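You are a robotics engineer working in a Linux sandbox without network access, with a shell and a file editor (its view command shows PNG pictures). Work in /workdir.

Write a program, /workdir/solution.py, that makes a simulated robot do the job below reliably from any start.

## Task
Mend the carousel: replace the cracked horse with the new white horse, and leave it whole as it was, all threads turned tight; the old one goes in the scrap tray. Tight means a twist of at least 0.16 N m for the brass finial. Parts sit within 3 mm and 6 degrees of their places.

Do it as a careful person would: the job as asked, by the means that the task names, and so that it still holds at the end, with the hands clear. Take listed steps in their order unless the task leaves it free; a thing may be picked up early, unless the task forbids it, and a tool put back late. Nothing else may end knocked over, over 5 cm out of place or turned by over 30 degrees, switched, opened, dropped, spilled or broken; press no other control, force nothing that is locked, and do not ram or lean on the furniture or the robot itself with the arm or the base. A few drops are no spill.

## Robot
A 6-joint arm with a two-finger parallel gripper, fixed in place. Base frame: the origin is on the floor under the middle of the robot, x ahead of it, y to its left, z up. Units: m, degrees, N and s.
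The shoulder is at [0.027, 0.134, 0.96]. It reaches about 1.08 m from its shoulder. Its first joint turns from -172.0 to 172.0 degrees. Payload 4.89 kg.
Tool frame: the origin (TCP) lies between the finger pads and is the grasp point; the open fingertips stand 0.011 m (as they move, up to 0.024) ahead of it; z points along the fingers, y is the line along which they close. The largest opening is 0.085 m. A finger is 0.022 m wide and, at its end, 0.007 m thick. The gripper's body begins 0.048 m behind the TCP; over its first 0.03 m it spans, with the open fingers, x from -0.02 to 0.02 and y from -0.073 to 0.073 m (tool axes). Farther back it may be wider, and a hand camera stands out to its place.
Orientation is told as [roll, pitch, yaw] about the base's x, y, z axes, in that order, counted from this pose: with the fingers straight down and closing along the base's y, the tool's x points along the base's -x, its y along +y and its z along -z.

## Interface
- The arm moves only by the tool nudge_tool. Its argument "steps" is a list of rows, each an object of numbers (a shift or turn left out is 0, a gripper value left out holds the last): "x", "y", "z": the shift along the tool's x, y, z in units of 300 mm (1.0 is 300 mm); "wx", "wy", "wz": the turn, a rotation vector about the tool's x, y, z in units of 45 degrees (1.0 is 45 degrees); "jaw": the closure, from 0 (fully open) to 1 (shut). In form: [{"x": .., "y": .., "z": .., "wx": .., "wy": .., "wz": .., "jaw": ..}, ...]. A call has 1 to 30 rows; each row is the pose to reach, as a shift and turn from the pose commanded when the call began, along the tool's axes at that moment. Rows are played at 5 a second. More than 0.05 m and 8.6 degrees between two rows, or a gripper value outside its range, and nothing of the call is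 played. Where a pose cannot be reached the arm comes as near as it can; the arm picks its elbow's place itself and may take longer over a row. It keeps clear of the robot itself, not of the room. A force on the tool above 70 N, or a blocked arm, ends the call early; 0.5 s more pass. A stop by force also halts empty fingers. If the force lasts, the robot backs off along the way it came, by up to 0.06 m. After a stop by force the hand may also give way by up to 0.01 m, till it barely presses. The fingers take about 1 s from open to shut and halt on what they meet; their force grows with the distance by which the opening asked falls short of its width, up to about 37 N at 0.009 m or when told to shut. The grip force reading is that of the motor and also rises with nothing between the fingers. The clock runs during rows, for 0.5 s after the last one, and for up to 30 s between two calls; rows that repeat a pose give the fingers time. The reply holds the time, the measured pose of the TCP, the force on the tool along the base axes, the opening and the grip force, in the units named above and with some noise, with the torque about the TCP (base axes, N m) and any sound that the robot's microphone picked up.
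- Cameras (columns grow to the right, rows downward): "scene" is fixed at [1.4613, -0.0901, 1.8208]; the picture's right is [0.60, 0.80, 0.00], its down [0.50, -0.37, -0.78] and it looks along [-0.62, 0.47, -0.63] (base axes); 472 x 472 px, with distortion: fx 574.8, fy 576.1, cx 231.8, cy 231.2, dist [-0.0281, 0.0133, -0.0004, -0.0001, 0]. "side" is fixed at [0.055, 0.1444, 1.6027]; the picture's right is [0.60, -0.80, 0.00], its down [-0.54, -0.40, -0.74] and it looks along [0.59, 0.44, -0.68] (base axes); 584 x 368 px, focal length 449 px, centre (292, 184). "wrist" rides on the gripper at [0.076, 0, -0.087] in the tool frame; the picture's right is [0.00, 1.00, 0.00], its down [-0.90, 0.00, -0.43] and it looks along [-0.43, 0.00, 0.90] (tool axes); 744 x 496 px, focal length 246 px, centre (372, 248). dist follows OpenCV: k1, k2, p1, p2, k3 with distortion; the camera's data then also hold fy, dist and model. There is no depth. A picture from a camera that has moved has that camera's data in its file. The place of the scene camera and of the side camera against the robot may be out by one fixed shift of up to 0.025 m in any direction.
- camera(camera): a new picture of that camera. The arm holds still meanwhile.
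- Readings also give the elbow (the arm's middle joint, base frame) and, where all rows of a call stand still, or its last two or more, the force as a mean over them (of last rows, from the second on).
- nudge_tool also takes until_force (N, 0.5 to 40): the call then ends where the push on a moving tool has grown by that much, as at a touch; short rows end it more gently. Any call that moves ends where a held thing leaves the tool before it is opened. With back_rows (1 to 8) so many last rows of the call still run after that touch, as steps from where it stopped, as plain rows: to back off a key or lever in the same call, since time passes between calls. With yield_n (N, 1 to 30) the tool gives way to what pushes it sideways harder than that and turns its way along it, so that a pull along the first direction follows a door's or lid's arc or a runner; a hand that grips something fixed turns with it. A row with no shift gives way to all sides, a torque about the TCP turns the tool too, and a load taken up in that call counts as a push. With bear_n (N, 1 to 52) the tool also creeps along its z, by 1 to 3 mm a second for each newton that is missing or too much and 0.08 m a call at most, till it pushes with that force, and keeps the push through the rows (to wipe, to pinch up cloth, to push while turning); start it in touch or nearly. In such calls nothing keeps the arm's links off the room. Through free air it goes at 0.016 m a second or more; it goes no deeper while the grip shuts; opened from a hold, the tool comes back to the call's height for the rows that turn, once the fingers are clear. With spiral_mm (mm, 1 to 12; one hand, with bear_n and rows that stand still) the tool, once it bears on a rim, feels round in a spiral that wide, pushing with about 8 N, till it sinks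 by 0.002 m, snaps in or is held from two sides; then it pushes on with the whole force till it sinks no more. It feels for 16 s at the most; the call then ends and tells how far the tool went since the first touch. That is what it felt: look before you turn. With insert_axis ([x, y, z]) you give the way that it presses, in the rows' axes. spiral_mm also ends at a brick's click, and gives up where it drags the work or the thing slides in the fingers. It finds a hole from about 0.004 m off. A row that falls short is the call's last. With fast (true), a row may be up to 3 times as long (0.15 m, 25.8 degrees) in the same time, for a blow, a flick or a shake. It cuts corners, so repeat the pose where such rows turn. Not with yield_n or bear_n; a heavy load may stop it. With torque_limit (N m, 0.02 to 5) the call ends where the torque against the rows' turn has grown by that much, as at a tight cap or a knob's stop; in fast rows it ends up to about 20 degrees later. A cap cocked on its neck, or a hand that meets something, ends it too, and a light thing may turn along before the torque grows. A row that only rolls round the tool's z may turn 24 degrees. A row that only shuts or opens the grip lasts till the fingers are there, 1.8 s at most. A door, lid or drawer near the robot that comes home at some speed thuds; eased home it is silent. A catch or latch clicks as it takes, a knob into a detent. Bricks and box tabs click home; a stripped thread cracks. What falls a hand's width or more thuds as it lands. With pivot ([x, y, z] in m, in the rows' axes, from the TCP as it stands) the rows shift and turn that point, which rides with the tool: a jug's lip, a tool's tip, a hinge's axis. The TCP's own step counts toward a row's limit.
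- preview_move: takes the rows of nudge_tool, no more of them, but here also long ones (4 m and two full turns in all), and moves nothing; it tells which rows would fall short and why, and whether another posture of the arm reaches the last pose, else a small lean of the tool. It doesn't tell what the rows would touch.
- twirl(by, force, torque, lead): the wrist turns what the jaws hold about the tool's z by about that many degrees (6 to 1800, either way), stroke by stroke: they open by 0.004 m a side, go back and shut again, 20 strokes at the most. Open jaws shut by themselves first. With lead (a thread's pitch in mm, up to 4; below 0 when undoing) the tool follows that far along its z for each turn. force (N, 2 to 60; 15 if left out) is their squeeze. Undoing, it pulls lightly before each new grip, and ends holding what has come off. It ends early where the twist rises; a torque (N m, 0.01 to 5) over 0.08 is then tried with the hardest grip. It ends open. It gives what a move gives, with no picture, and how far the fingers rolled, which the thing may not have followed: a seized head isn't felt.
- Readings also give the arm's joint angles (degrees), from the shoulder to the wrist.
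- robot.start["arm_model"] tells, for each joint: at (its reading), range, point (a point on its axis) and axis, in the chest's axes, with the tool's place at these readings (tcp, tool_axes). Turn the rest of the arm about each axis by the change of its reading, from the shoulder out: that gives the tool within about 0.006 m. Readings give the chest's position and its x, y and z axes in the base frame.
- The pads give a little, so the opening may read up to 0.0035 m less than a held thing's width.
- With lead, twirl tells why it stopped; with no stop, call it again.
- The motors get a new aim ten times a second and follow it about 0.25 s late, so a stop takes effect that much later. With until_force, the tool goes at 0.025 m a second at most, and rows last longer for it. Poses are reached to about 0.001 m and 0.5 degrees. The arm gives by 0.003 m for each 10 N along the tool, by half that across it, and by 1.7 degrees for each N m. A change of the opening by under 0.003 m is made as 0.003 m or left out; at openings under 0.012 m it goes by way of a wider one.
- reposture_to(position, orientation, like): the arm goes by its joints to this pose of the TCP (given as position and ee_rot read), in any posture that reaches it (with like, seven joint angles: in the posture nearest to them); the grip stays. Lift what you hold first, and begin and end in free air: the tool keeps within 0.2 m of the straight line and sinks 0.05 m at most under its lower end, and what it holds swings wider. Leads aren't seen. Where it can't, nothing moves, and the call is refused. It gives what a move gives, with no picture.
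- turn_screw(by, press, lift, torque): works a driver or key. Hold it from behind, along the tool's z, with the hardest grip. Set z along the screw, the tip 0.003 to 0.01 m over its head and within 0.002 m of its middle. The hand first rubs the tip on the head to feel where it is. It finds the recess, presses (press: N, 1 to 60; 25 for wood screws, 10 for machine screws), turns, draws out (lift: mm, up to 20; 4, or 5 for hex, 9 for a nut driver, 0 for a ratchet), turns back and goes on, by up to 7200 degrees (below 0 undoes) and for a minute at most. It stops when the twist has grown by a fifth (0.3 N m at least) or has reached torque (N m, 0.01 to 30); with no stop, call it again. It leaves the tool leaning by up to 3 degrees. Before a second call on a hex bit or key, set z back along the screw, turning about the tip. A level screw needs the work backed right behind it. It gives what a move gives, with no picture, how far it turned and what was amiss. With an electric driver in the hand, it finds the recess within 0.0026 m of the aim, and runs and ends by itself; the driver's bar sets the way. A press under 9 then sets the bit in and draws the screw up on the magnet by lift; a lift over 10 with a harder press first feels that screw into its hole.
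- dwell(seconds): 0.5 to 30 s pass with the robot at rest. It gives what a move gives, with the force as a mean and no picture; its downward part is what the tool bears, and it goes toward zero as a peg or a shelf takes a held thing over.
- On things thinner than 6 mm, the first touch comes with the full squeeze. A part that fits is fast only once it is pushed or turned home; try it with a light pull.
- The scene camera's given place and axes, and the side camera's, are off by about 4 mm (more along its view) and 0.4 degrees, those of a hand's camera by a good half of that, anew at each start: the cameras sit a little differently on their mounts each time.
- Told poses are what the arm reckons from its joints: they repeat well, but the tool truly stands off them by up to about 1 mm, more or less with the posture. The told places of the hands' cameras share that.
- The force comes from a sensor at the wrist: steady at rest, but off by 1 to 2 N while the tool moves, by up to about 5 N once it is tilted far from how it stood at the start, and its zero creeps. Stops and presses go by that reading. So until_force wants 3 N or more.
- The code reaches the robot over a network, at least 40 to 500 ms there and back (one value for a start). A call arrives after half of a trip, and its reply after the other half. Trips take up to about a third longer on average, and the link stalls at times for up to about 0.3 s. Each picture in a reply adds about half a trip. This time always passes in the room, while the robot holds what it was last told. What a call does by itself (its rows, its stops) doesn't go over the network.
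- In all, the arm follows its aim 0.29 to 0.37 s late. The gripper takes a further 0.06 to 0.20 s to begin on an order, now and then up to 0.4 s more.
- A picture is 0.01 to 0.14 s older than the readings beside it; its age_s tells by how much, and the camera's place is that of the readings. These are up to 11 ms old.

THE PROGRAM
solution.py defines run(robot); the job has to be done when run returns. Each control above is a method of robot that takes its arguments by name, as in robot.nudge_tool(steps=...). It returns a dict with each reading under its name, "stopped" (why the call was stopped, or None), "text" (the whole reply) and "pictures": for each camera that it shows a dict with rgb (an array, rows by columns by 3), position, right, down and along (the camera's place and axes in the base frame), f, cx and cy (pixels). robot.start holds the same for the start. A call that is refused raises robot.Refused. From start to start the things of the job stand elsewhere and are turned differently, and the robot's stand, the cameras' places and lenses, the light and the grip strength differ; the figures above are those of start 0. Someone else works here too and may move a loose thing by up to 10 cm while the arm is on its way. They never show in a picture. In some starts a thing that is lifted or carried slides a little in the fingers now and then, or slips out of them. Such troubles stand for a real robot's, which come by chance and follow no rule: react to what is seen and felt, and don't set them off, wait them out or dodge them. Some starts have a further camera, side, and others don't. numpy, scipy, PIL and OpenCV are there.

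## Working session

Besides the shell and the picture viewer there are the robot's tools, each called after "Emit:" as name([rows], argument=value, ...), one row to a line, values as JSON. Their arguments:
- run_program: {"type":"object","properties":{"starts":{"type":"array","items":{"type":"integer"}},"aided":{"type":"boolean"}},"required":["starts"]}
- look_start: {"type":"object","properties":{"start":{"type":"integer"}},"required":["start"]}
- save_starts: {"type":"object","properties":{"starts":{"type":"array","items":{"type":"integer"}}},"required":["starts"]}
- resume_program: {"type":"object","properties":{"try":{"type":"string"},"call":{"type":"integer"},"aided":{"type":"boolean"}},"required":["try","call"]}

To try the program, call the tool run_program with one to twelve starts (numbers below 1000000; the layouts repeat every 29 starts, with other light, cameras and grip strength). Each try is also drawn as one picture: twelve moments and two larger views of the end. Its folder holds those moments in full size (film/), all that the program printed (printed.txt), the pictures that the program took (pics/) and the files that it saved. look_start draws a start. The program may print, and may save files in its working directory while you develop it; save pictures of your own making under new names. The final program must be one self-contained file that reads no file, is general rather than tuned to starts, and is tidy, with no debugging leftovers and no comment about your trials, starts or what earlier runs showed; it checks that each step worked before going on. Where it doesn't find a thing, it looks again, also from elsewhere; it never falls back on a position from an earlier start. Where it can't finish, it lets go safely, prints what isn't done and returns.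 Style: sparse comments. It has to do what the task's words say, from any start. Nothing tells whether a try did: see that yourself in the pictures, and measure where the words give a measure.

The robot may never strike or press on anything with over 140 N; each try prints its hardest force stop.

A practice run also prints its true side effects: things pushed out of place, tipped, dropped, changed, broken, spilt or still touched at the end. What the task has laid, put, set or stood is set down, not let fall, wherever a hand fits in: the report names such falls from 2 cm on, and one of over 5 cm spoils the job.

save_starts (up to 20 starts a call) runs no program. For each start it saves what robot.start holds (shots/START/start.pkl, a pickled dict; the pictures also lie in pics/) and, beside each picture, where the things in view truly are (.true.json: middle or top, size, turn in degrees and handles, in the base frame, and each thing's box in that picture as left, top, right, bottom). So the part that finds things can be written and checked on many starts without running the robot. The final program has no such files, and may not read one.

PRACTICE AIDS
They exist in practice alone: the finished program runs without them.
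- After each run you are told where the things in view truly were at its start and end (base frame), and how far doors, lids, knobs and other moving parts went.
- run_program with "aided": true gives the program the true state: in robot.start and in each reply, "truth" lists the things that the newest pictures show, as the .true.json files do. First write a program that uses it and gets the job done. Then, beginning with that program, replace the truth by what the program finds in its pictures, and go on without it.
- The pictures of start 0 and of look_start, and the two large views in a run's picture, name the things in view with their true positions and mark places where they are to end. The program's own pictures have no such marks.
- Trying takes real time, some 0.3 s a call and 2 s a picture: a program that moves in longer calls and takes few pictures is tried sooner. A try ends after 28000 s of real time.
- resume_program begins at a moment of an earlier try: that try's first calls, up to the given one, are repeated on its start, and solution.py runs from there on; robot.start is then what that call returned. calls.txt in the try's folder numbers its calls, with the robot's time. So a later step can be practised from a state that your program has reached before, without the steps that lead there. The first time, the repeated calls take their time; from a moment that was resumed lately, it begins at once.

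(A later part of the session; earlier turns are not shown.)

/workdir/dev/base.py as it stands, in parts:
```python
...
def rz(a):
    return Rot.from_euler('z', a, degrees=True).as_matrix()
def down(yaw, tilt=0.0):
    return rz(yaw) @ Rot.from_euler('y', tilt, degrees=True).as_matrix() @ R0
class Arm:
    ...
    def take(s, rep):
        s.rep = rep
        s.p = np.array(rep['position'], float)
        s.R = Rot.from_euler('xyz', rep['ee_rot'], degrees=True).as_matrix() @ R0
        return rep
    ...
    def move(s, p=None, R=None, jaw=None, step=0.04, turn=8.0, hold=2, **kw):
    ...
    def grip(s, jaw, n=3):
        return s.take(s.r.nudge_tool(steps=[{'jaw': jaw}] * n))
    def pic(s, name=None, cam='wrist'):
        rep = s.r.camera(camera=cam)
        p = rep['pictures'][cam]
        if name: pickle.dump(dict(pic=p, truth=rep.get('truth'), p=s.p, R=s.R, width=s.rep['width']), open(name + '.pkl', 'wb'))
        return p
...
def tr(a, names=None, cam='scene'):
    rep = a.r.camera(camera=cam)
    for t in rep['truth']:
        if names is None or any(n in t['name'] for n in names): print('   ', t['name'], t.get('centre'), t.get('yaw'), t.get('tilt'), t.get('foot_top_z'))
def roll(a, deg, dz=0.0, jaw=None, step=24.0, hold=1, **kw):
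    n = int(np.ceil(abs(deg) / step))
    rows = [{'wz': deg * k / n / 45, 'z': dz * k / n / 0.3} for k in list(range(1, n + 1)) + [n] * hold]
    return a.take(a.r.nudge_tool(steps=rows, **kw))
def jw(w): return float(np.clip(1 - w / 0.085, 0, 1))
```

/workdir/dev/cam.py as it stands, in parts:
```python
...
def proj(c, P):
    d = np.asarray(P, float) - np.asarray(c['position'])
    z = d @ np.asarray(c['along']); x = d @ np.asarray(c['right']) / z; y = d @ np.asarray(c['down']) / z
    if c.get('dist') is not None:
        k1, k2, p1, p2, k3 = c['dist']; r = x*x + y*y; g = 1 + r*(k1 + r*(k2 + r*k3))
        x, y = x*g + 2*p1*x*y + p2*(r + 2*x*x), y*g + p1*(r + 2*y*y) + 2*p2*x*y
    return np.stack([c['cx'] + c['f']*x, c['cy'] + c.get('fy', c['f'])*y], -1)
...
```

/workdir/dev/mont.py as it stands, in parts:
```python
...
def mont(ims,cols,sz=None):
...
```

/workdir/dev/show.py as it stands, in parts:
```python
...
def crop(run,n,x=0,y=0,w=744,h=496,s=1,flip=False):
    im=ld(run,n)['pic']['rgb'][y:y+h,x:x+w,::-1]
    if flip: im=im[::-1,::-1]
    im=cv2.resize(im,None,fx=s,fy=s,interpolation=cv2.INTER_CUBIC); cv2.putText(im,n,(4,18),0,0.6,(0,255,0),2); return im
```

View /workdir/dev/m1.png

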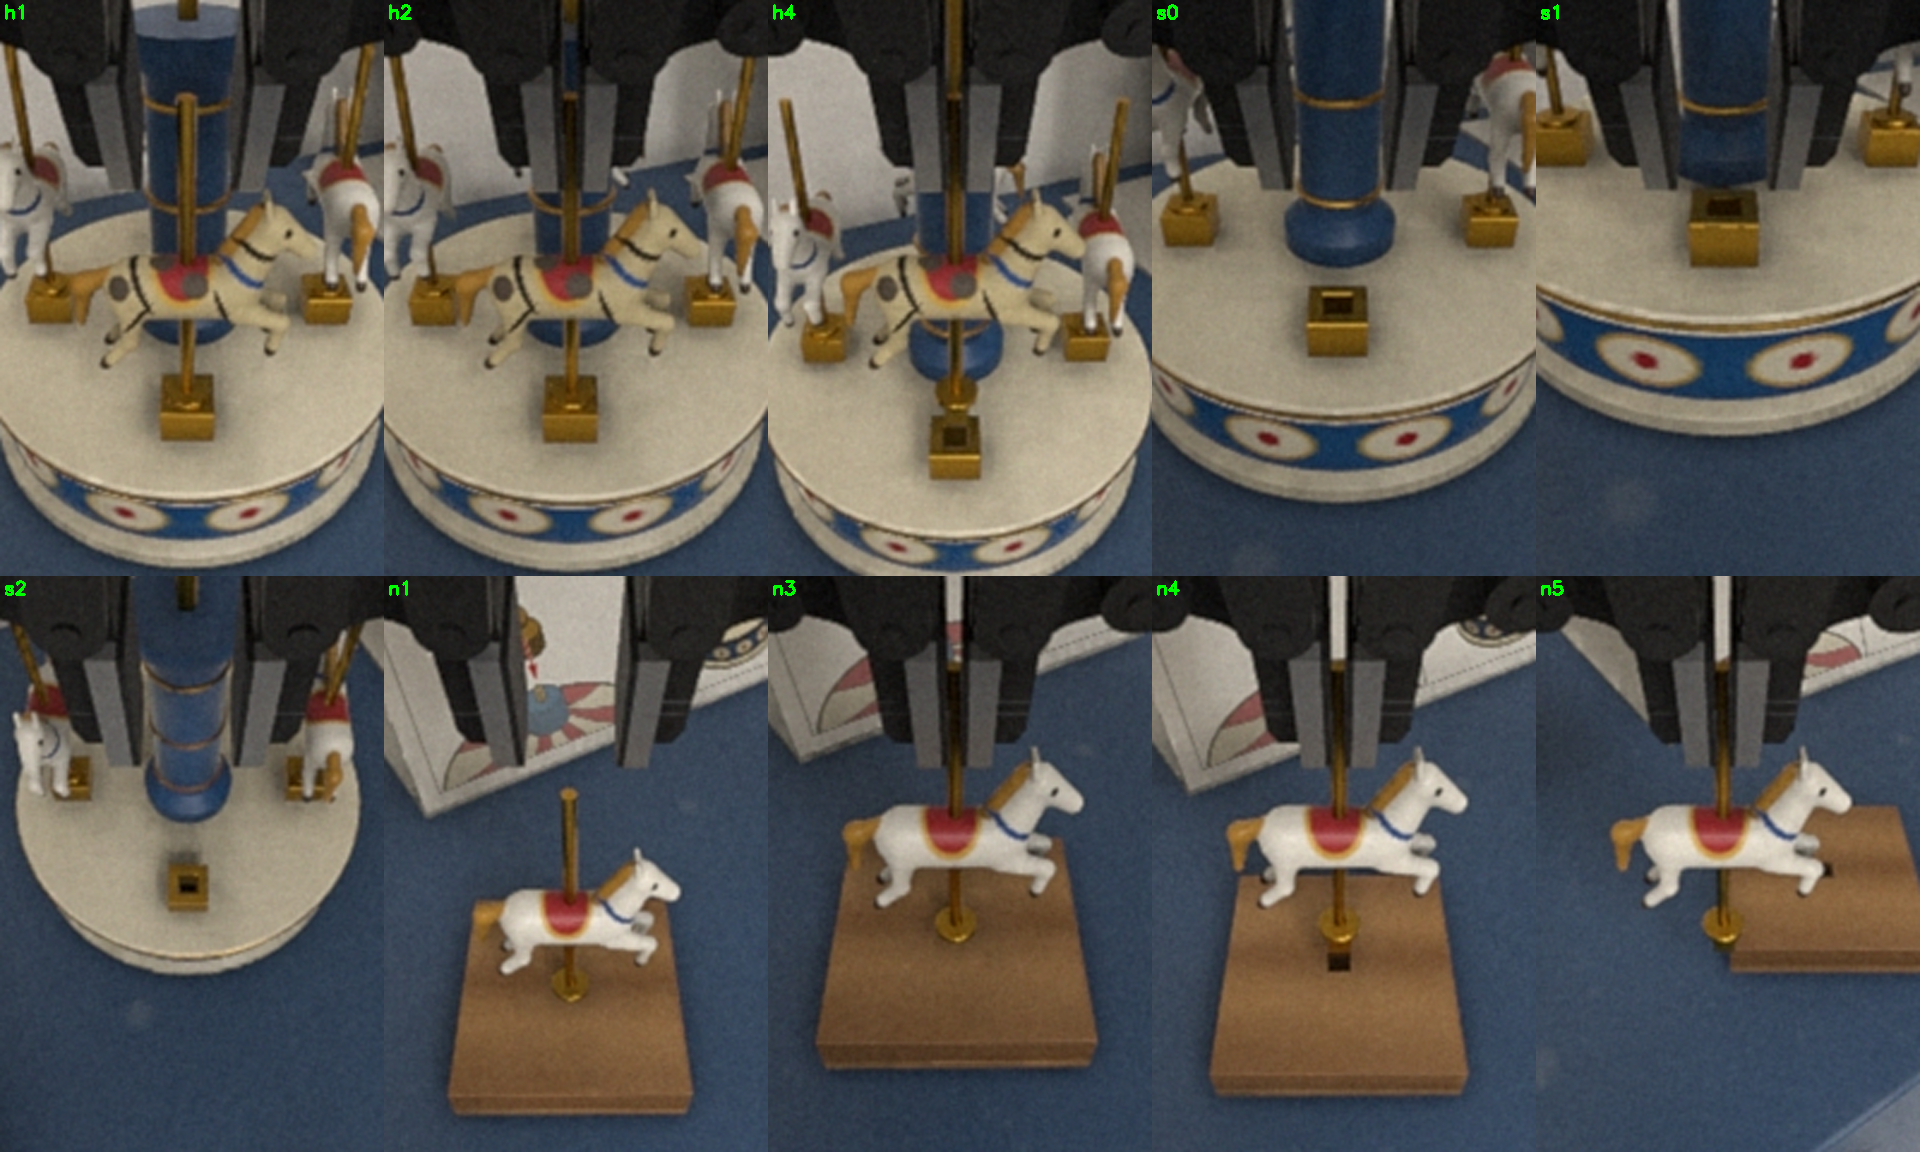

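```bash
cd /workdir; tail -3 runs/007_start0/calls.txt; cat > dev/e5.py <<'E'
def short(a, tag):
    r = a.rep; print(tag, r['position'], r['ee_rot'], r.get('mean force', r['force']), r['torque'][2], (r['stopped'] or '')[:60])
def run(robot):
    a = Arm(robot)
    c = np.array([0.5732, 0.6854])
    h = c + 0.05 * np.array([np.sin(np.radians(-23)), -np.cos(np.radians(-23))])
    off = np.array([0.719, 0.5046]) - np.array([0.722, 0.5095])
    def pose(dx, dy, z, dyaw=0):
        o = rz(9 + dyaw)[:2, :2] @ off + rz(-23)[:2, :2] @ [dx, dy]
        return [*(h + o), z], down(67 + dyaw, -20)
    a.move(a.p + [0, 0, 0.04]); a.move(*pose(0, -0.05, 0.985)); a.move(*pose(0, 0, 0.965), hold=4)
    for dx, dy, dw in [(0, 0, 0), (.001, 0, 0), (-.001, 0, 0), (.002, 0, 0), (-.002, 0, 0), (0, .002, 0), (0, -.002, 0), (0, 0, 6), (0, 0, -10), (0, 0, 0)]:
        a.move(*pose(dx, dy, 0.962, dw), step=0.01, hold=3); short(a, 'at')
        if (dx, dy, dw) == (0, 0, 0): a.pic('i0')
        a.move(*pose(dx, dy, 0.943, dw), step=0.002, until_force=3); short(a, f'in {dx} {dy} {dw}')
        z = a.p[2]
        a.move(a.p * [1, 1, 0] + [0, 0, 0.962], step=0.005, hold=1)
    a.move(*pose(0, 0, 0.943), step=0.002, until_force=3); a.pic('i1')
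    a.grip(jw(0.02), 1); a.move(a.p + [0, 0, 0.04]); tr(a, ['white']); a.pic('i2')
    k = np.array([0.3603, 0.7495])
    a.move([0.45, 0.65, 1.04], down(70), jaw=jw(0.045)); a.move([*k, 0.92], hold=3); a.move([*k, 0.8668], down(70), step=0.02, hold=4); a.grip(1, 1)
    a.move([*k, 1.0]); a.move([0.4, 0.68, 1.08], down(53)); a.move([*c, 1.072], down(53, -5), hold=4); short(a, 'over'); a.pic('k0')
    a.move([*c, 1.052], down(53), step=0.004, hold=4, until_force=3); short(a, 'over'); a.pic('k1')
    for dx, dy in [(0, 0), (.001, 0), (-.001, 0), (.002, 0), (-.002, 0), (0, -.003), (0, 0)]:
        a.move([*(c + [dx, dy]), 1.052], down(53), step=0.01, hold=3); short(a, 'at')
        a.move([*(c + [dx, dy]), 1.03], down(53), step=0.003, until_force=3); short(a, f'in {dx} {dy}')
        if (dx, dy) != (0, 0): a.move(a.p * [1, 1, 0] + [0, 0, 1.052], step=0.005, hold=1)
    for dw in (30, 12, 0):
        a.move([*c, 1.012], down(53 + dw), step=0.005, hold=3)
        a.move([*c, 0.996], down(53 + dw), step=0.002, until_force=3); short(a, f'seat {dw}')
        if dw: a.move([*c, 1.012], step=0.005, hold=1)
    a.grip(jw(0.045), 1); a.move([*c, 1.04]); tr(a, ['canopy', 'horse'])
    f = np.array([0.5497, 0.5])
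    a.move([*f, 1.04], down(60)); a.move([*f, 0.86], hold=3); a.move([*f, 0.8258], down(60), step=0.02, hold=4); a.grip(1, 1)
    a.move([*f, 1.04]); roll(a, -120); short(a, 'r'); print(a.rep['joint angles']); y = a.rep['ee_rot'][2]
    a.move([*c, 1.03], down(y), hold=4)
    for dx, dy in [(0, 0), (.001, 0), (-.001, 0), (.002, 0), (-.002, 0), (0, -.003), (0, 0)]:
        a.move([*(c + [dx, dy]), 1.028], down(y), step=0.01, hold=3); short(a, 'at')
        a.move([*(c + [dx, dy]), 1.012], down(y), step=0.002, until_force=3); short(a, f'in {dx} {dy}')
        if (dx, dy) != (0, 0): a.move(a.p * [1, 1, 0] + [0, 0, 1.028], step=0.005, hold=1)
    tr(a, ['finial'])
E
cat dev/base.py dev/e5.py > solution.py
```

```text
188 258.2 s nudge_tool
189 258.2 s camera
190 258.3 s camera
```

Emit:
resume_program(try="007_start0", call=188, aided=true)

```text
start 0: the program ran to its end; ended at 429 s after 108 calls; force stops 0; side effects: carousel finial is still touched; picture: runs/008_start0/film.png
truly, at the start (base frame, m): carousel base middle [0.573, 0.685, 0.899], turned -23.0 degrees; white horse middle [0.722, 0.509, 0.855], turned -32.0 degrees; white horse middle [0.619, 0.666, 0.891], turned 67.0 degrees; white horse middle [0.592, 0.731, 0.891], turned 157.0 degrees; white horse middle [0.526, 0.704, 0.891], turned -113.0 degrees; striped canopy middle [0.573, 0.685, 0.961], turned -23.0 degrees; brass finial middle [0.573, 0.685, 1.004], turned -23.0 degrees; cracked horse middle [0.554, 0.639, 0.891], turned -23.0 degrees; scrap tray top [0.355, 0.565, 0.804], turned 0.0 degrees
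truly, at the end (base frame, m): carousel base middle [0.573, 0.685, 0.899], turned -23.0 degrees; white horse middle [0.555, 0.639, 0.891], turned -23.0 degrees; white horse middle [0.619, 0.666, 0.891], turned 67.0 degrees; white horse middle [0.592, 0.731, 0.891], turned 157.0 degrees; white horse middle [0.527, 0.704, 0.891], turned -113.0 degrees; striped canopy middle [0.573, 0.685, 0.961], turned -22.0 degrees; brass finial middle [0.573, 0.685, 1.011], turned 32.0 degrees; cracked horse middle [0.336, 0.594, 0.811], turned 150.0 degrees; scrap tray top [0.355, 0.565, 0.804], turned 0.0 degrees; wooden block middle [0.722, 0.51, 0.808], turned -32.0 degrees; scrap tray middle [0.355, 0.565, 0.817], turned 0.0 degrees; leaflet middle [0.922, 0.73, 0.933], turned 1.0 degrees; top wrapping sideboard drawer middle [0.45, 0.574, 0.63], slid to 0.0 (shut 0.0, open 0.308)
truly, parts that move: top wrapping sideboard drawer slides from 0 (shut) to 308 (open) mm: 0 at the start, 0 to 0 on the way, 0 at the end; middle wrapping sideboard drawer slides from 0 (shut) to 308 (open) mm: 0 at the start, 0 to 0 on the way, 0 at the end
.01 stopped in row 7: the force on the tool changed by as much a
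seat 30 [0.5726, 0.6854, 1.0012] [-0.2, 0.0, 83.1] [1.1, -0.8, -0.3] 0.02 stopped in row 8: the force on the tool changed by as much a
seat 12 [0.573, 0.6856, 1.0009] [-0.1, 0.0, 64.9] [0.5, -0.8, 0.1] 0.02 stopped in row 9: the force on the tool changed by as much a
seat 0 [0.5727, 0.6854, 1.0011] [-0.1, 0.0, 53.1] [1.0, -0.4, -0.4] 0.01 stopped in row 9: the force on the tool changed by as much a
    white horse [0.555, 0.638, 0.891] -23.0 0 [0.841, 0.942]
    white horse [0.62, 0.666, 0.891] 67.0 0 [0.841, 0.942]
    white horse [0.592, 0.731, 0.891] 157.0 0 [0.841, 0.942]
    white horse [0.527, 0.704, 0.891] -113.0 0 [0.841, 0.942]
    striped canopy [0.573, 0.685, 0.961] -22.0 0 [0.934, 0.989]
    cracked horse [0.336, 0.594, 0.811] 150.0 90 [0.804, 0.819]
r [0.5496, 0.5002, 1.0397] [0.2, 0.2, 179.8] [0.3, -0.7, -1.4] 0.0 
[34.7, 27.9, 0.0, 70.0, 98.0, 90.3, -145.1]
at [0.5735, 0.6853, 1.0285] [-0.2, 0.1, -179.8] [0.55, -0.75, -1.44] 0.02 
in 0 0 [0.5729, 0.685, 1.0215] [-0.1, 0.0, 179.7] [0.7, -0.6, -0.1] 0.01 stopped in row 6: the force on the tool changed by as much a
at [0.5743, 0.6853, 1.0279] [-0.2, 0.1, 179.7] [0.18, -1.53, -2.61] 0.01 
in 0.001 0 [0.5734, 0.6852, 1.0222] [-0.1, -0.1, 179.7] [-1.2, -1.4, -1.6] 0.0 stopped in row 5: the force on the tool changed by as much a
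at [0.5728, 0.6855, 1.0284] [0.1, -0.2, -179.8] [0.75, -0.77, -1.22] 0.01 
in -0.001 0 [0.5729, 0.685, 1.0218] [-0.1, 0.2, 179.7] [3.4, -1.8, 0.1] 0.02 stopped in row 6: the force on the tool changed by as much a
at [0.5752, 0.6852, 1.0283] [0.1, -0.2, 179.7] [-0.02, -1.0, -0.9] 0.01 
in 0.002 0 [0.5752, 0.685, 1.0248] [0.1, -0.2, 179.7] [0.0, -0.6, -0.3] 0.01 stopped in row 5: the force on the tool changed by as much a
at [0.5715, 0.6852, 1.0279] [-0.3, 0.1, -179.8] [0.67, -0.99, -1.52] -0.01 
in -0.002 0 [0.5728, 0.6852, 1.0218] [-0.2, 0.2, -179.8] [0.4, -0.8, -1.5] 0.02 stopped in row 5: the force on the tool changed by as much a
at [0.5736, 0.6825, 1.0276] [0.1, -0.3, 179.8] [0.39, -0.61, -1.25] -0.01 
in 0 -0.003 [0.5735, 0.6825, 1.0247] [0.1, -0.3, 179.8] [0.6, -0.4, -0.3] 0.0 stopped in row 4: the force on the tool changed by as much a
at [0.5738, 0.6857, 1.0282] [-0.3, 0.0, 179.8] [0.21, -0.84, -1.31] -0.02 
in 0 0 [0.5729, 0.6852, 1.0218] [-0.2, -0.1, 179.8] [-1.8, -3.3, -4.4] 0.02 stopped in row 5: the force on the tool changed by as much a
    brass finial [0.573, 0.685, 1.01] 32.0 0 [0.995, 1.025]
```

```bash
cd /workdir; cut -c1-100 runs/008_start0/printed.txt | sed -n '1,36p' | grep -v '^at'; tail -2 runs/008_start0/calls.txt; python3 -c "
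from dev.show import *
r='008_start0'
cv2.imwrite('dev/m1.png',mont([crop(r,n,292,110,160,240,2.4,True) for n in ['i0','i1','i2','k0','k1']],5))
"
```

```text
in 0 0 0 [0.5515, 0.6343, 0.9468] [-0.1, -19.7, 67.3] [1.7, -2.3, -0.5] 0.18 stopped in row 11: the 
in 0.001 0 0 [0.5521, 0.634, 0.947] [0.1, -20.2, 66.7] [1.2, -2.3, -1.1] 0.19 stopped in row 11: the
in -0.001 0 0 [0.5505, 0.6342, 0.9469] [0.0, -20.0, 67.1] [2.8, -2.4, -0.6] 0.18 stopped in row 10: 
in 0.002 0 0 [0.5533, 0.6337, 0.9579] [0.1, -20.0, 67.1] [1.5, -2.0, -1.1] 0.15 stopped in row 5: th
in -0.002 0 0 [0.5494, 0.6355, 0.9579] [0.1, -20.0, 67.1] [1.4, -2.3, -0.8] 0.14 stopped in row 5: t
in 0 0.002 0 [0.5521, 0.6358, 0.9577] [-0.3, -20.2, 66.8] [1.9, -2.7, -1.1] 0.15 stopped in row 5: t
in 0 -0.002 0 [0.5506, 0.6318, 0.9579] [0.3, -19.8, 67.1] [1.3, -2.3, -1.1] 0.13 stopped in row 5: t
in 0 0 6 [0.5524, 0.6336, 0.9565] [0.1, -20.3, 73.1] [1.7, -2.4, -1.5] 0.15 stopped in row 6: the fo
in 0 0 -10 [0.5506, 0.6349, 0.9564] [-0.2, -20.0, 57.0] [1.8, -2.0, -1.5] 0.17 stopped in row 6: the
in 0 0 0 [0.5515, 0.6338, 0.9467] [0.1, -20.4, 67.3] [1.2, -2.7, -1.3] 0.14 stopped in row 10: the f
    white horse [0.555, 0.638, 0.891] -23.0 0 [0.841, 0.942]
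    white horse [0.62, 0.666, 0.891] 67.0 0 [0.841, 0.942]
    white horse [0.592, 0.731, 0.891] 157.0 0 [0.841, 0.942]
    white horse [0.527, 0.704, 0.891] -113.0 0 [0.841, 0.942]
over [0.5733, 0.6848, 1.0724] [-0.1, -5.0, 53.0] [0.78, -1.38, -2.35] 0.03 
over [0.5738, 0.687, 1.0549] [-0.1, -0.7, 53.0] [0.13, -1.36, -0.25] 0.03 stopped in row 8: the forc
in 0 0 [0.5733, 0.6855, 1.0301] [-0.1, -0.2, 53.0] [0.35, -0.46, -1.79] 0.0 
in 0.001 0 [0.5745, 0.6854, 1.0417] [0.0, 0.1, 53.0] [0.8, -1.2, -1.9] 0.01 stopped in row 7: the fo
in -0.001 0 [0.5727, 0.6856, 1.0296] [0.0, 0.1, 53.0] [0.57, -0.7, -1.76] 0.01 
in 0.002 0 [0.5745, 0.6856, 1.0476] [0.0, 0.0, 53.0] [-1.1, -1.3, -2.2] 0.02 stopped in row 4: the f
in -0.002 0 [0.5723, 0.6854, 1.0502] [-0.2, -0.1, 53.0] [0.3, -0.6, -2.6] 0.0 stopped in row 3: the 
295 428.5 s nudge_tool
296 428.6 s camera
```

View /workdir/dev/m1.png

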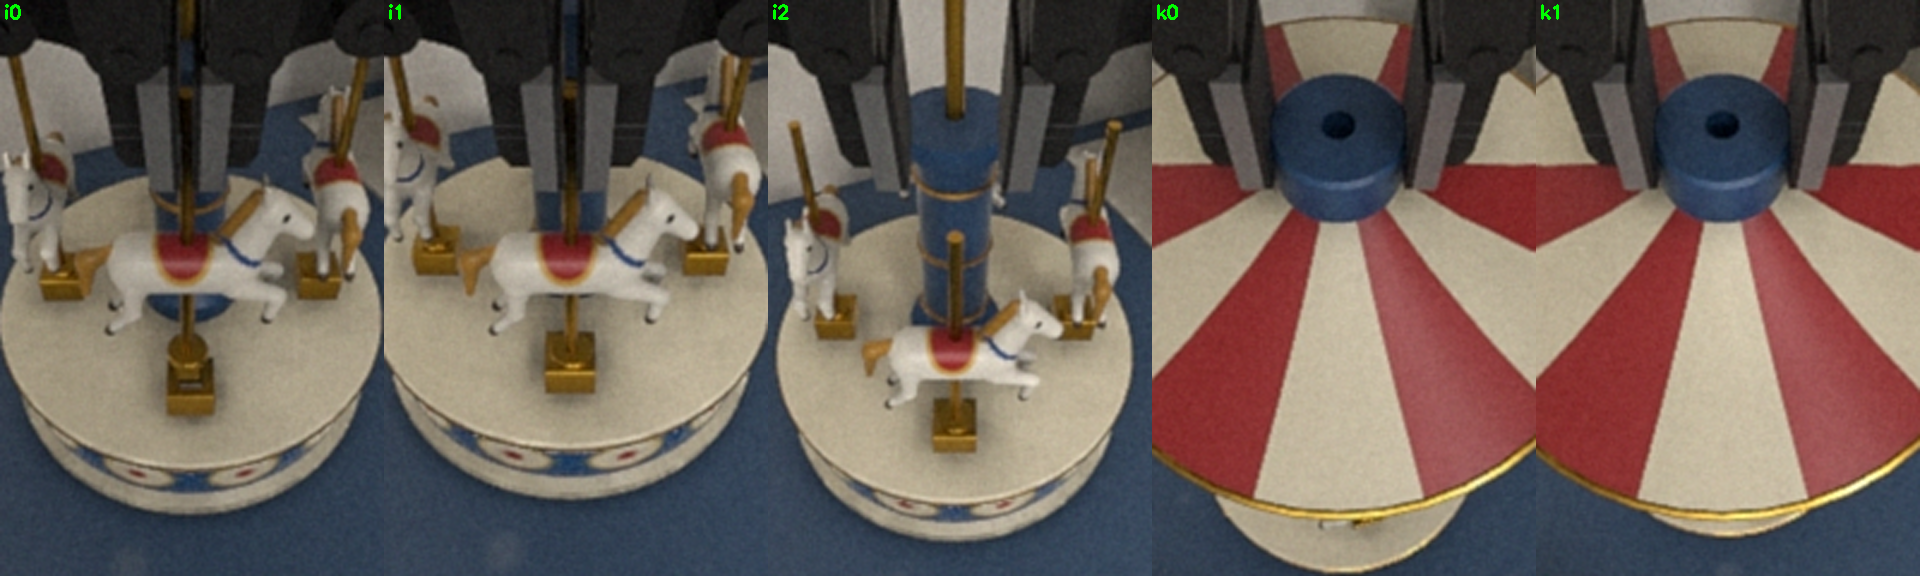

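```bash
cd /workdir; cat > dev/e6.py <<'E'
def short(a, tag):
    r = a.rep; print(tag, r['position'], r['ee_rot'][2], r.get('mean force', r['force']), r['torque'][2], r['width'], r['grasp_force'], (r['stopped'] or '')[:60], [l for l in r['text'].split('\n') if 'sound' in l or 'hear' in l])
def run(robot):
    a = Arm(robot)
    c = np.array([0.573, 0.6852])
    roll(a, -20)
    for k in range(6):
        if k: a.grip(jw(0.0215), 1); short(a, 'grip')
        roll(a, 320, 0.0009, torque_limit=0.1, hold=3); short(a, 'rolled')
        if k == 0:
            a.take(robot.nudge_tool(steps=[{'z': -0.0035 / 0.3}] * 4)); short(a, 'pull')
            a.take(robot.nudge_tool(steps=[{'z': 0.0025 / 0.3}] * 2)); short(a, 'back')
        a.grip(jw(0.034), 1); roll(a, -320)
    tr(a, ['finial', 'base'])
    a.grip(1, 1)
    for k in range(3):
        roll(a, 150, 0.0004, step=5.2, torque_limit=0.06); short(a, 'slow')
        if a.rep['stopped']: break
    tr(a, ['finial', 'base'])
    for k in range(22):
        a.take(robot.nudge_tool(steps=[{'wz': 3 / 45}] * 3)); short(a, 'step')
        if k % 7 == 6: tr(a, ['finial', 'base'])
    print(a.rep['text'])
E
cat dev/base.py dev/e6.py > solution.py
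```

```text
(no output)
```

Emit:
resume_program(try="008_start0", call=295, aided=true)

```text
start 0: the program ran to its end; ended at 538 s after 57 calls; force stops 0; side effects: carousel finial is still touched; picture: runs/009_start0/film.png
truly, at the start (base frame, m): carousel base middle [0.573, 0.685, 0.899], turned -23.0 degrees; white horse middle [0.722, 0.509, 0.855], turned -32.0 degrees; white horse middle [0.619, 0.666, 0.891], turned 67.0 degrees; white horse middle [0.592, 0.731, 0.891], turned 157.0 degrees; white horse middle [0.526, 0.704, 0.891], turned -113.0 degrees; striped canopy middle [0.573, 0.685, 0.961], turned -23.0 degrees; brass finial middle [0.573, 0.685, 1.004], turned -23.0 degrees; cracked horse middle [0.554, 0.639, 0.891], turned -23.0 degrees; scrap tray top [0.355, 0.565, 0.804], turned 0.0 degrees
truly, at the end (base frame, m): carousel base middle [0.582, 0.677, 0.905], turned -23.0 degrees; white horse middle [0.563, 0.631, 0.896], turned -23.0 degrees; white horse middle [0.627, 0.659, 0.894], turned 66.0 degrees; white horse middle [0.6, 0.724, 0.9], turned 157.0 degrees; white horse middle [0.535, 0.696, 0.902], turned -114.0 degrees; striped canopy middle [0.585, 0.673, 0.968], turned -22.0 degrees; brass finial middle [0.588, 0.669, 1.01], turned -20.0 degrees; cracked horse middle [0.336, 0.594, 0.811], turned 150.0 degrees; scrap tray top [0.355, 0.565, 0.804], turned 0.0 degrees; wooden block middle [0.722, 0.51, 0.808], turned -32.0 degrees; scrap tray middle [0.355, 0.565, 0.817], turned 0.0 degrees; leaflet middle [0.922, 0.73, 0.933], turned 1.0 degrees; top wrapping sideboard drawer middle [0.45, 0.574, 0.63], slid to 0.0 (shut 0.0, open 0.308)
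truly, parts that move: top wrapping sideboard drawer slides from 0 (shut) to 308 (open) mm: 0 at the start, 0 to 0 on the way, 0 at the end; middle wrapping sideboard drawer slides from 0 (shut) to 308 (open) mm: 0 at the start, 0 to 0 on the way, 0 at the end
7  []
step [0.5739, 0.6842, 1.018] -131.4 [-2.2, 1.8, -0.1] 0.02 0.0252 36.2  []
step [0.5746, 0.6836, 1.0183] -131.5 [-2.7, 2.2, 0.0] 0.01 0.0252 37.3  []
step [0.5749, 0.6831, 1.0186] -131.5 [-3.1, 2.5, 0.0] 0.0 0.0252 37.3  []
step [0.5757, 0.6827, 1.0188] -131.8 [-3.9, 3.5, 1.8] -0.01 0.0252 36.6  []
step [0.5761, 0.6822, 1.0189] -131.7 [-4.0, 3.4, 1.5] 0.0 0.0252 36.6  []
step [0.5773, 0.6811, 1.0194] -132.1 [-4.1, 3.3, 1.6] 0.0 0.0252 37.1  []
    carousel base [0.576, 0.684, 0.901] -24.0 1 [0.799, 1.002]
    brass finial [0.578, 0.682, 1.006] -18.0 1 [0.99, 1.021]
step [0.5777, 0.6799, 1.0198] -132.0 [-3.8, 3.9, 3.1] 0.0 0.0252 36.7  []
step [0.5787, 0.6793, 1.0203] -132.4 [-4.3, 3.2, 3.2] 0.04 0.0252 36.9  []
step [0.5793, 0.6781, 1.0205] -132.4 [-3.9, 4.9, 2.1] 0.04 0.0252 36.6  []
step [0.5807, 0.6775, 1.0209] -132.3 [-5.0, 3.8, 4.7] 0.03 0.0252 36.6  []
step [0.5809, 0.677, 1.021] -132.7 [-4.8, 4.6, 5.0] 0.03 0.0252 36.7  []
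step [0.5816, 0.676, 1.0212] -132.7 [-4.6, 4.2, 4.5] -0.02 0.0252 36.9  []
step [0.5827, 0.6749, 1.0216] -133.0 [-4.8, 3.8, 6.2] 0.03 0.0252 36.4  []
    carousel base [0.579, 0.681, 0.903] -24.0 3 [0.798, 1.008]
    brass finial [0.583, 0.676, 1.008] -19.0 3 [0.992, 1.024]
step [0.5831, 0.6744, 1.0217] -132.9 [-5.4, 3.8, 6.0] 0.0 0.0252 36.9  []
step [0.5837, 0.6739, 1.0219] -133.3 [-4.9, 4.4, 6.1] 0.04 0.0252 37.1  []
step [0.5848, 0.6729, 1.0223] -133.2 [-5.1, 4.3, 6.0] 0.03 0.0252 36.8  []
step [0.5851, 0.672, 1.0225] -133.4 [-4.3, 3.5, 6.6] 0.03 0.0252 37.1  []
step [0.5857, 0.6711, 1.0226] -133.5 [-5.4, 3.5, 7.8] 0.02 0.0252 37.2  []
step [0.5866, 0.6703, 1.0229] -133.6 [-5.6, 4.2, 7.9] 0.03 0.0252 37.2  []
step [0.5871, 0.6695, 1.0231] -133.9 [-4.9, 4.7, 7.3] 0.0 0.0252 36.5  []
    carousel base [0.581, 0.677, 0.905] -23.0 5 [0.797, 1.012]
    brass finial [0.587, 0.67, 1.01] -20.0 5 [0.993, 1.026]
step [0.5885, 0.6683, 1.0235] -133.8 [-5.3, 4.7, 7.9] 0.03 0.0252 36.8  []
time: 537.8
position: [0.5885, 0.6683, 1.0235]
ee_rot: [-4.6, 0.1, -133.8]
force: [-5.3, 4.7, 7.9]
torque: [0.39, 0.37, 0.03]
width: 0.0252
grasp_force: 36.8
joint angles: [41.3, 56.5, 0.0, 23.2, 79.3, 85.4, 175.0]
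elbow: [0.322, 0.2392, 1.195]
out of reach, approached as far as the arm can: row 1 (row 1: joint 6 at its end (1 is at the shoulder); short by 0.001 m and 3.0 degrees)
joints allow a turn about the tool's z of: [0.0, -350.0]
chest position: [-0.0004, -0.0002, 0.9601]
chest axes: [[1.0, 0.0, 0.0003], [0.0, 1.0, 0.0], [-0.0003, 0.0, 1.0]]
```

```bash
cd /workdir; cut -c1-125 runs/009_start0/printed.txt | head -30
```

```text
rolled [0.5727, 0.685, 1.0212] -120.1 [-1.64, -2.99, -3.97] 0.01 0.0252 37.2  []
pull [0.5733, 0.6858, 1.0213] -119.9 [-0.29, -1.26, -12.48] 0.0 0.0252 36.3  []
back [0.5737, 0.6856, 1.0213] -119.9 [1.5, -0.7, -8.5] 0.02 0.0252 36.8  []
grip [0.573, 0.6853, 1.0234] -160.2 [0.16, -0.97, -0.49] -0.02 0.0248 11.0  []
rolled [0.5736, 0.6852, 1.0222] -120.2 [2.77, -2.27, -0.62] 0.02 0.0244 10.3  []
grip [0.573, 0.6856, 1.0225] -160.2 [0.48, -2.11, -0.66] 0.0 0.0252 12.4  []
rolled [0.5734, 0.685, 1.0217] -120.4 [2.06, -2.47, -0.54] 0.02 0.0252 12.9  []
grip [0.5732, 0.6853, 1.0214] -159.9 [0.28, -0.98, -1.02] -0.01 0.0252 10.8  []
rolled [0.574, 0.686, 1.0205] -120.5 [4.71, 0.67, -0.84] 0.03 0.0244 9.4  []
grip [0.573, 0.6853, 1.0207] -160.2 [0.34, -1.41, -0.6] 0.0 0.0252 12.9  []
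rolled [0.5734, 0.6849, 1.0198] -120.3 [2.46, -2.62, -0.31] 0.02 0.0252 13.0  []
grip [0.5733, 0.6852, 1.0201] -160.2 [0.7, -1.73, -0.94] 0.0 0.0252 11.1  []
rolled [0.574, 0.6859, 1.019] -120.2 [3.97, 2.94, 0.17] 0.01 0.0244 9.3  []
    carousel base [0.574, 0.685, 0.899] -23.0 0 [0.8, 0.998]
    brass finial [0.574, 0.685, 1.005] -45.0 0 [0.99, 1.02]
slow [0.5739, 0.6857, 1.0186] 49.9 [4.9, 1.2, 0.1] 0.01 0.0252 36.5  []
slow [0.5738, 0.6845, 1.018] -100.2 [2.7, -2.6, -0.4] 0.04 0.0252 36.7  []
slow [0.5734, 0.6846, 1.0179] -131.1 [0.7, -1.2, -0.4] 0.0 0.0252 37.1  []
    carousel base [0.574, 0.685, 0.899] -23.0 0 [0.8, 0.998]
    brass finial [0.574, 0.685, 1.004] -17.0 0 [0.989, 1.019]
step [0.5735, 0.6845, 1.0179] -131.0 [-1.5, 0.8, -0.5] 0.01 0.0252 36.7  []
step [0.5739, 0.6842, 1.018] -131.4 [-2.2, 1.8, -0.1] 0.02 0.0252 36.2  []
step [0.5746, 0.6836, 1.0183] -131.5 [-2.7, 2.2, 0.0] 0.01 0.0252 37.3  []
step [0.5749, 0.6831, 1.0186] -131.5 [-3.1, 2.5, 0.0] 0.0 0.0252 37.3  []
step [0.5757, 0.6827, 1.0188] -131.8 [-3.9, 3.5, 1.8] -0.01 0.0252 36.6  []
step [0.5761, 0.6822, 1.0189] -131.7 [-4.0, 3.4, 1.5] 0.0 0.0252 36.6  []
step [0.5773, 0.6811, 1.0194] -132.1 [-4.1, 3.3, 1.6] 0.0 0.0252 37.1  []
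    carousel base [0.576, 0.684, 0.901] -24.0 1 [0.799, 1.002]
    brass finial [0.578, 0.682, 1.006] -18.0 1 [0.99, 1.021]
step [0.5777, 0.6799, 1.0198] -132.0 [-3.8, 3.9, 3.1] 0.0 0.0252 36.7  []
```

```bash
cd /workdir; cat > dev/rect.py <<'E'
from dev.show import *; from dev.cam import *
def plane(run,n,o,u,v,ur,vr,res,grid=0.01):
    c=ld(run,n)['pic']; o,u,v=map(np.array,(o,u,v))
    U,V=np.meshgrid(np.arange(ur[0],ur[1],res),np.arange(vr[1],vr[0],-res))
    uv=proj(c,o+U[...,None]*u+V[...,None]*v).astype(np.float32)-0.5
    im=cv2.remap(c['rgb'],uv[...,0],uv[...,1],cv2.INTER_CUBIC)[...,::-1].copy()
    im=np.clip(im*1.25,0,255).astype(np.uint8); g=im.copy()
    for a in np.arange(np.ceil(ur[0]/grid),ur[1]/grid):
        x=int((a*grid-ur[0])/res); cv2.line(g,(x,0),(x,9999),(0,255,0)); cv2.putText(im,str(int(round(a*grid*1000))),(x+2,im.shape[0]-4),0,0.4,(0,255,0))
    for a in np.arange(np.ceil(vr[0]/grid),vr[1]/grid):
        y=int((vr[1]-a*grid)/res); cv2.line(g,(0,y),(9999,y),(0,255,0)); cv2.putText(im,str(int(round(a*grid*1000))),(2,y-2),0,0.4,(0,255,0))
    return cv2.addWeighted(im,0.75,g,0.25,0)
E
python3 -c "
from dev.rect import *
def d(a): return np.array([np.cos(np.radians(a)),np.sin(np.radians(a)),0])
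z=[0,0,1]
A=plane('003_start0','a3',[0.5732,0.6854,0.8],d(-20),z,(-0.085,0.085),(-0.005,0.225),0.00025)
B=plane('007_start0','h2',[0.5537,0.6394,0.841],d(-23),z,(-0.04,0.04),(-0.01,0.105),0.000125)
C=plane('006_start0','b2',[0.5732,0.6854,0.8],d(-23),z,(-0.08,0.08),(-0.005,0.225),0.00025)
cv2.imwrite('dev/m1.png',np.hstack([A[:920],B[:920],C[:920]]))
"
```

```text
(no output)
```

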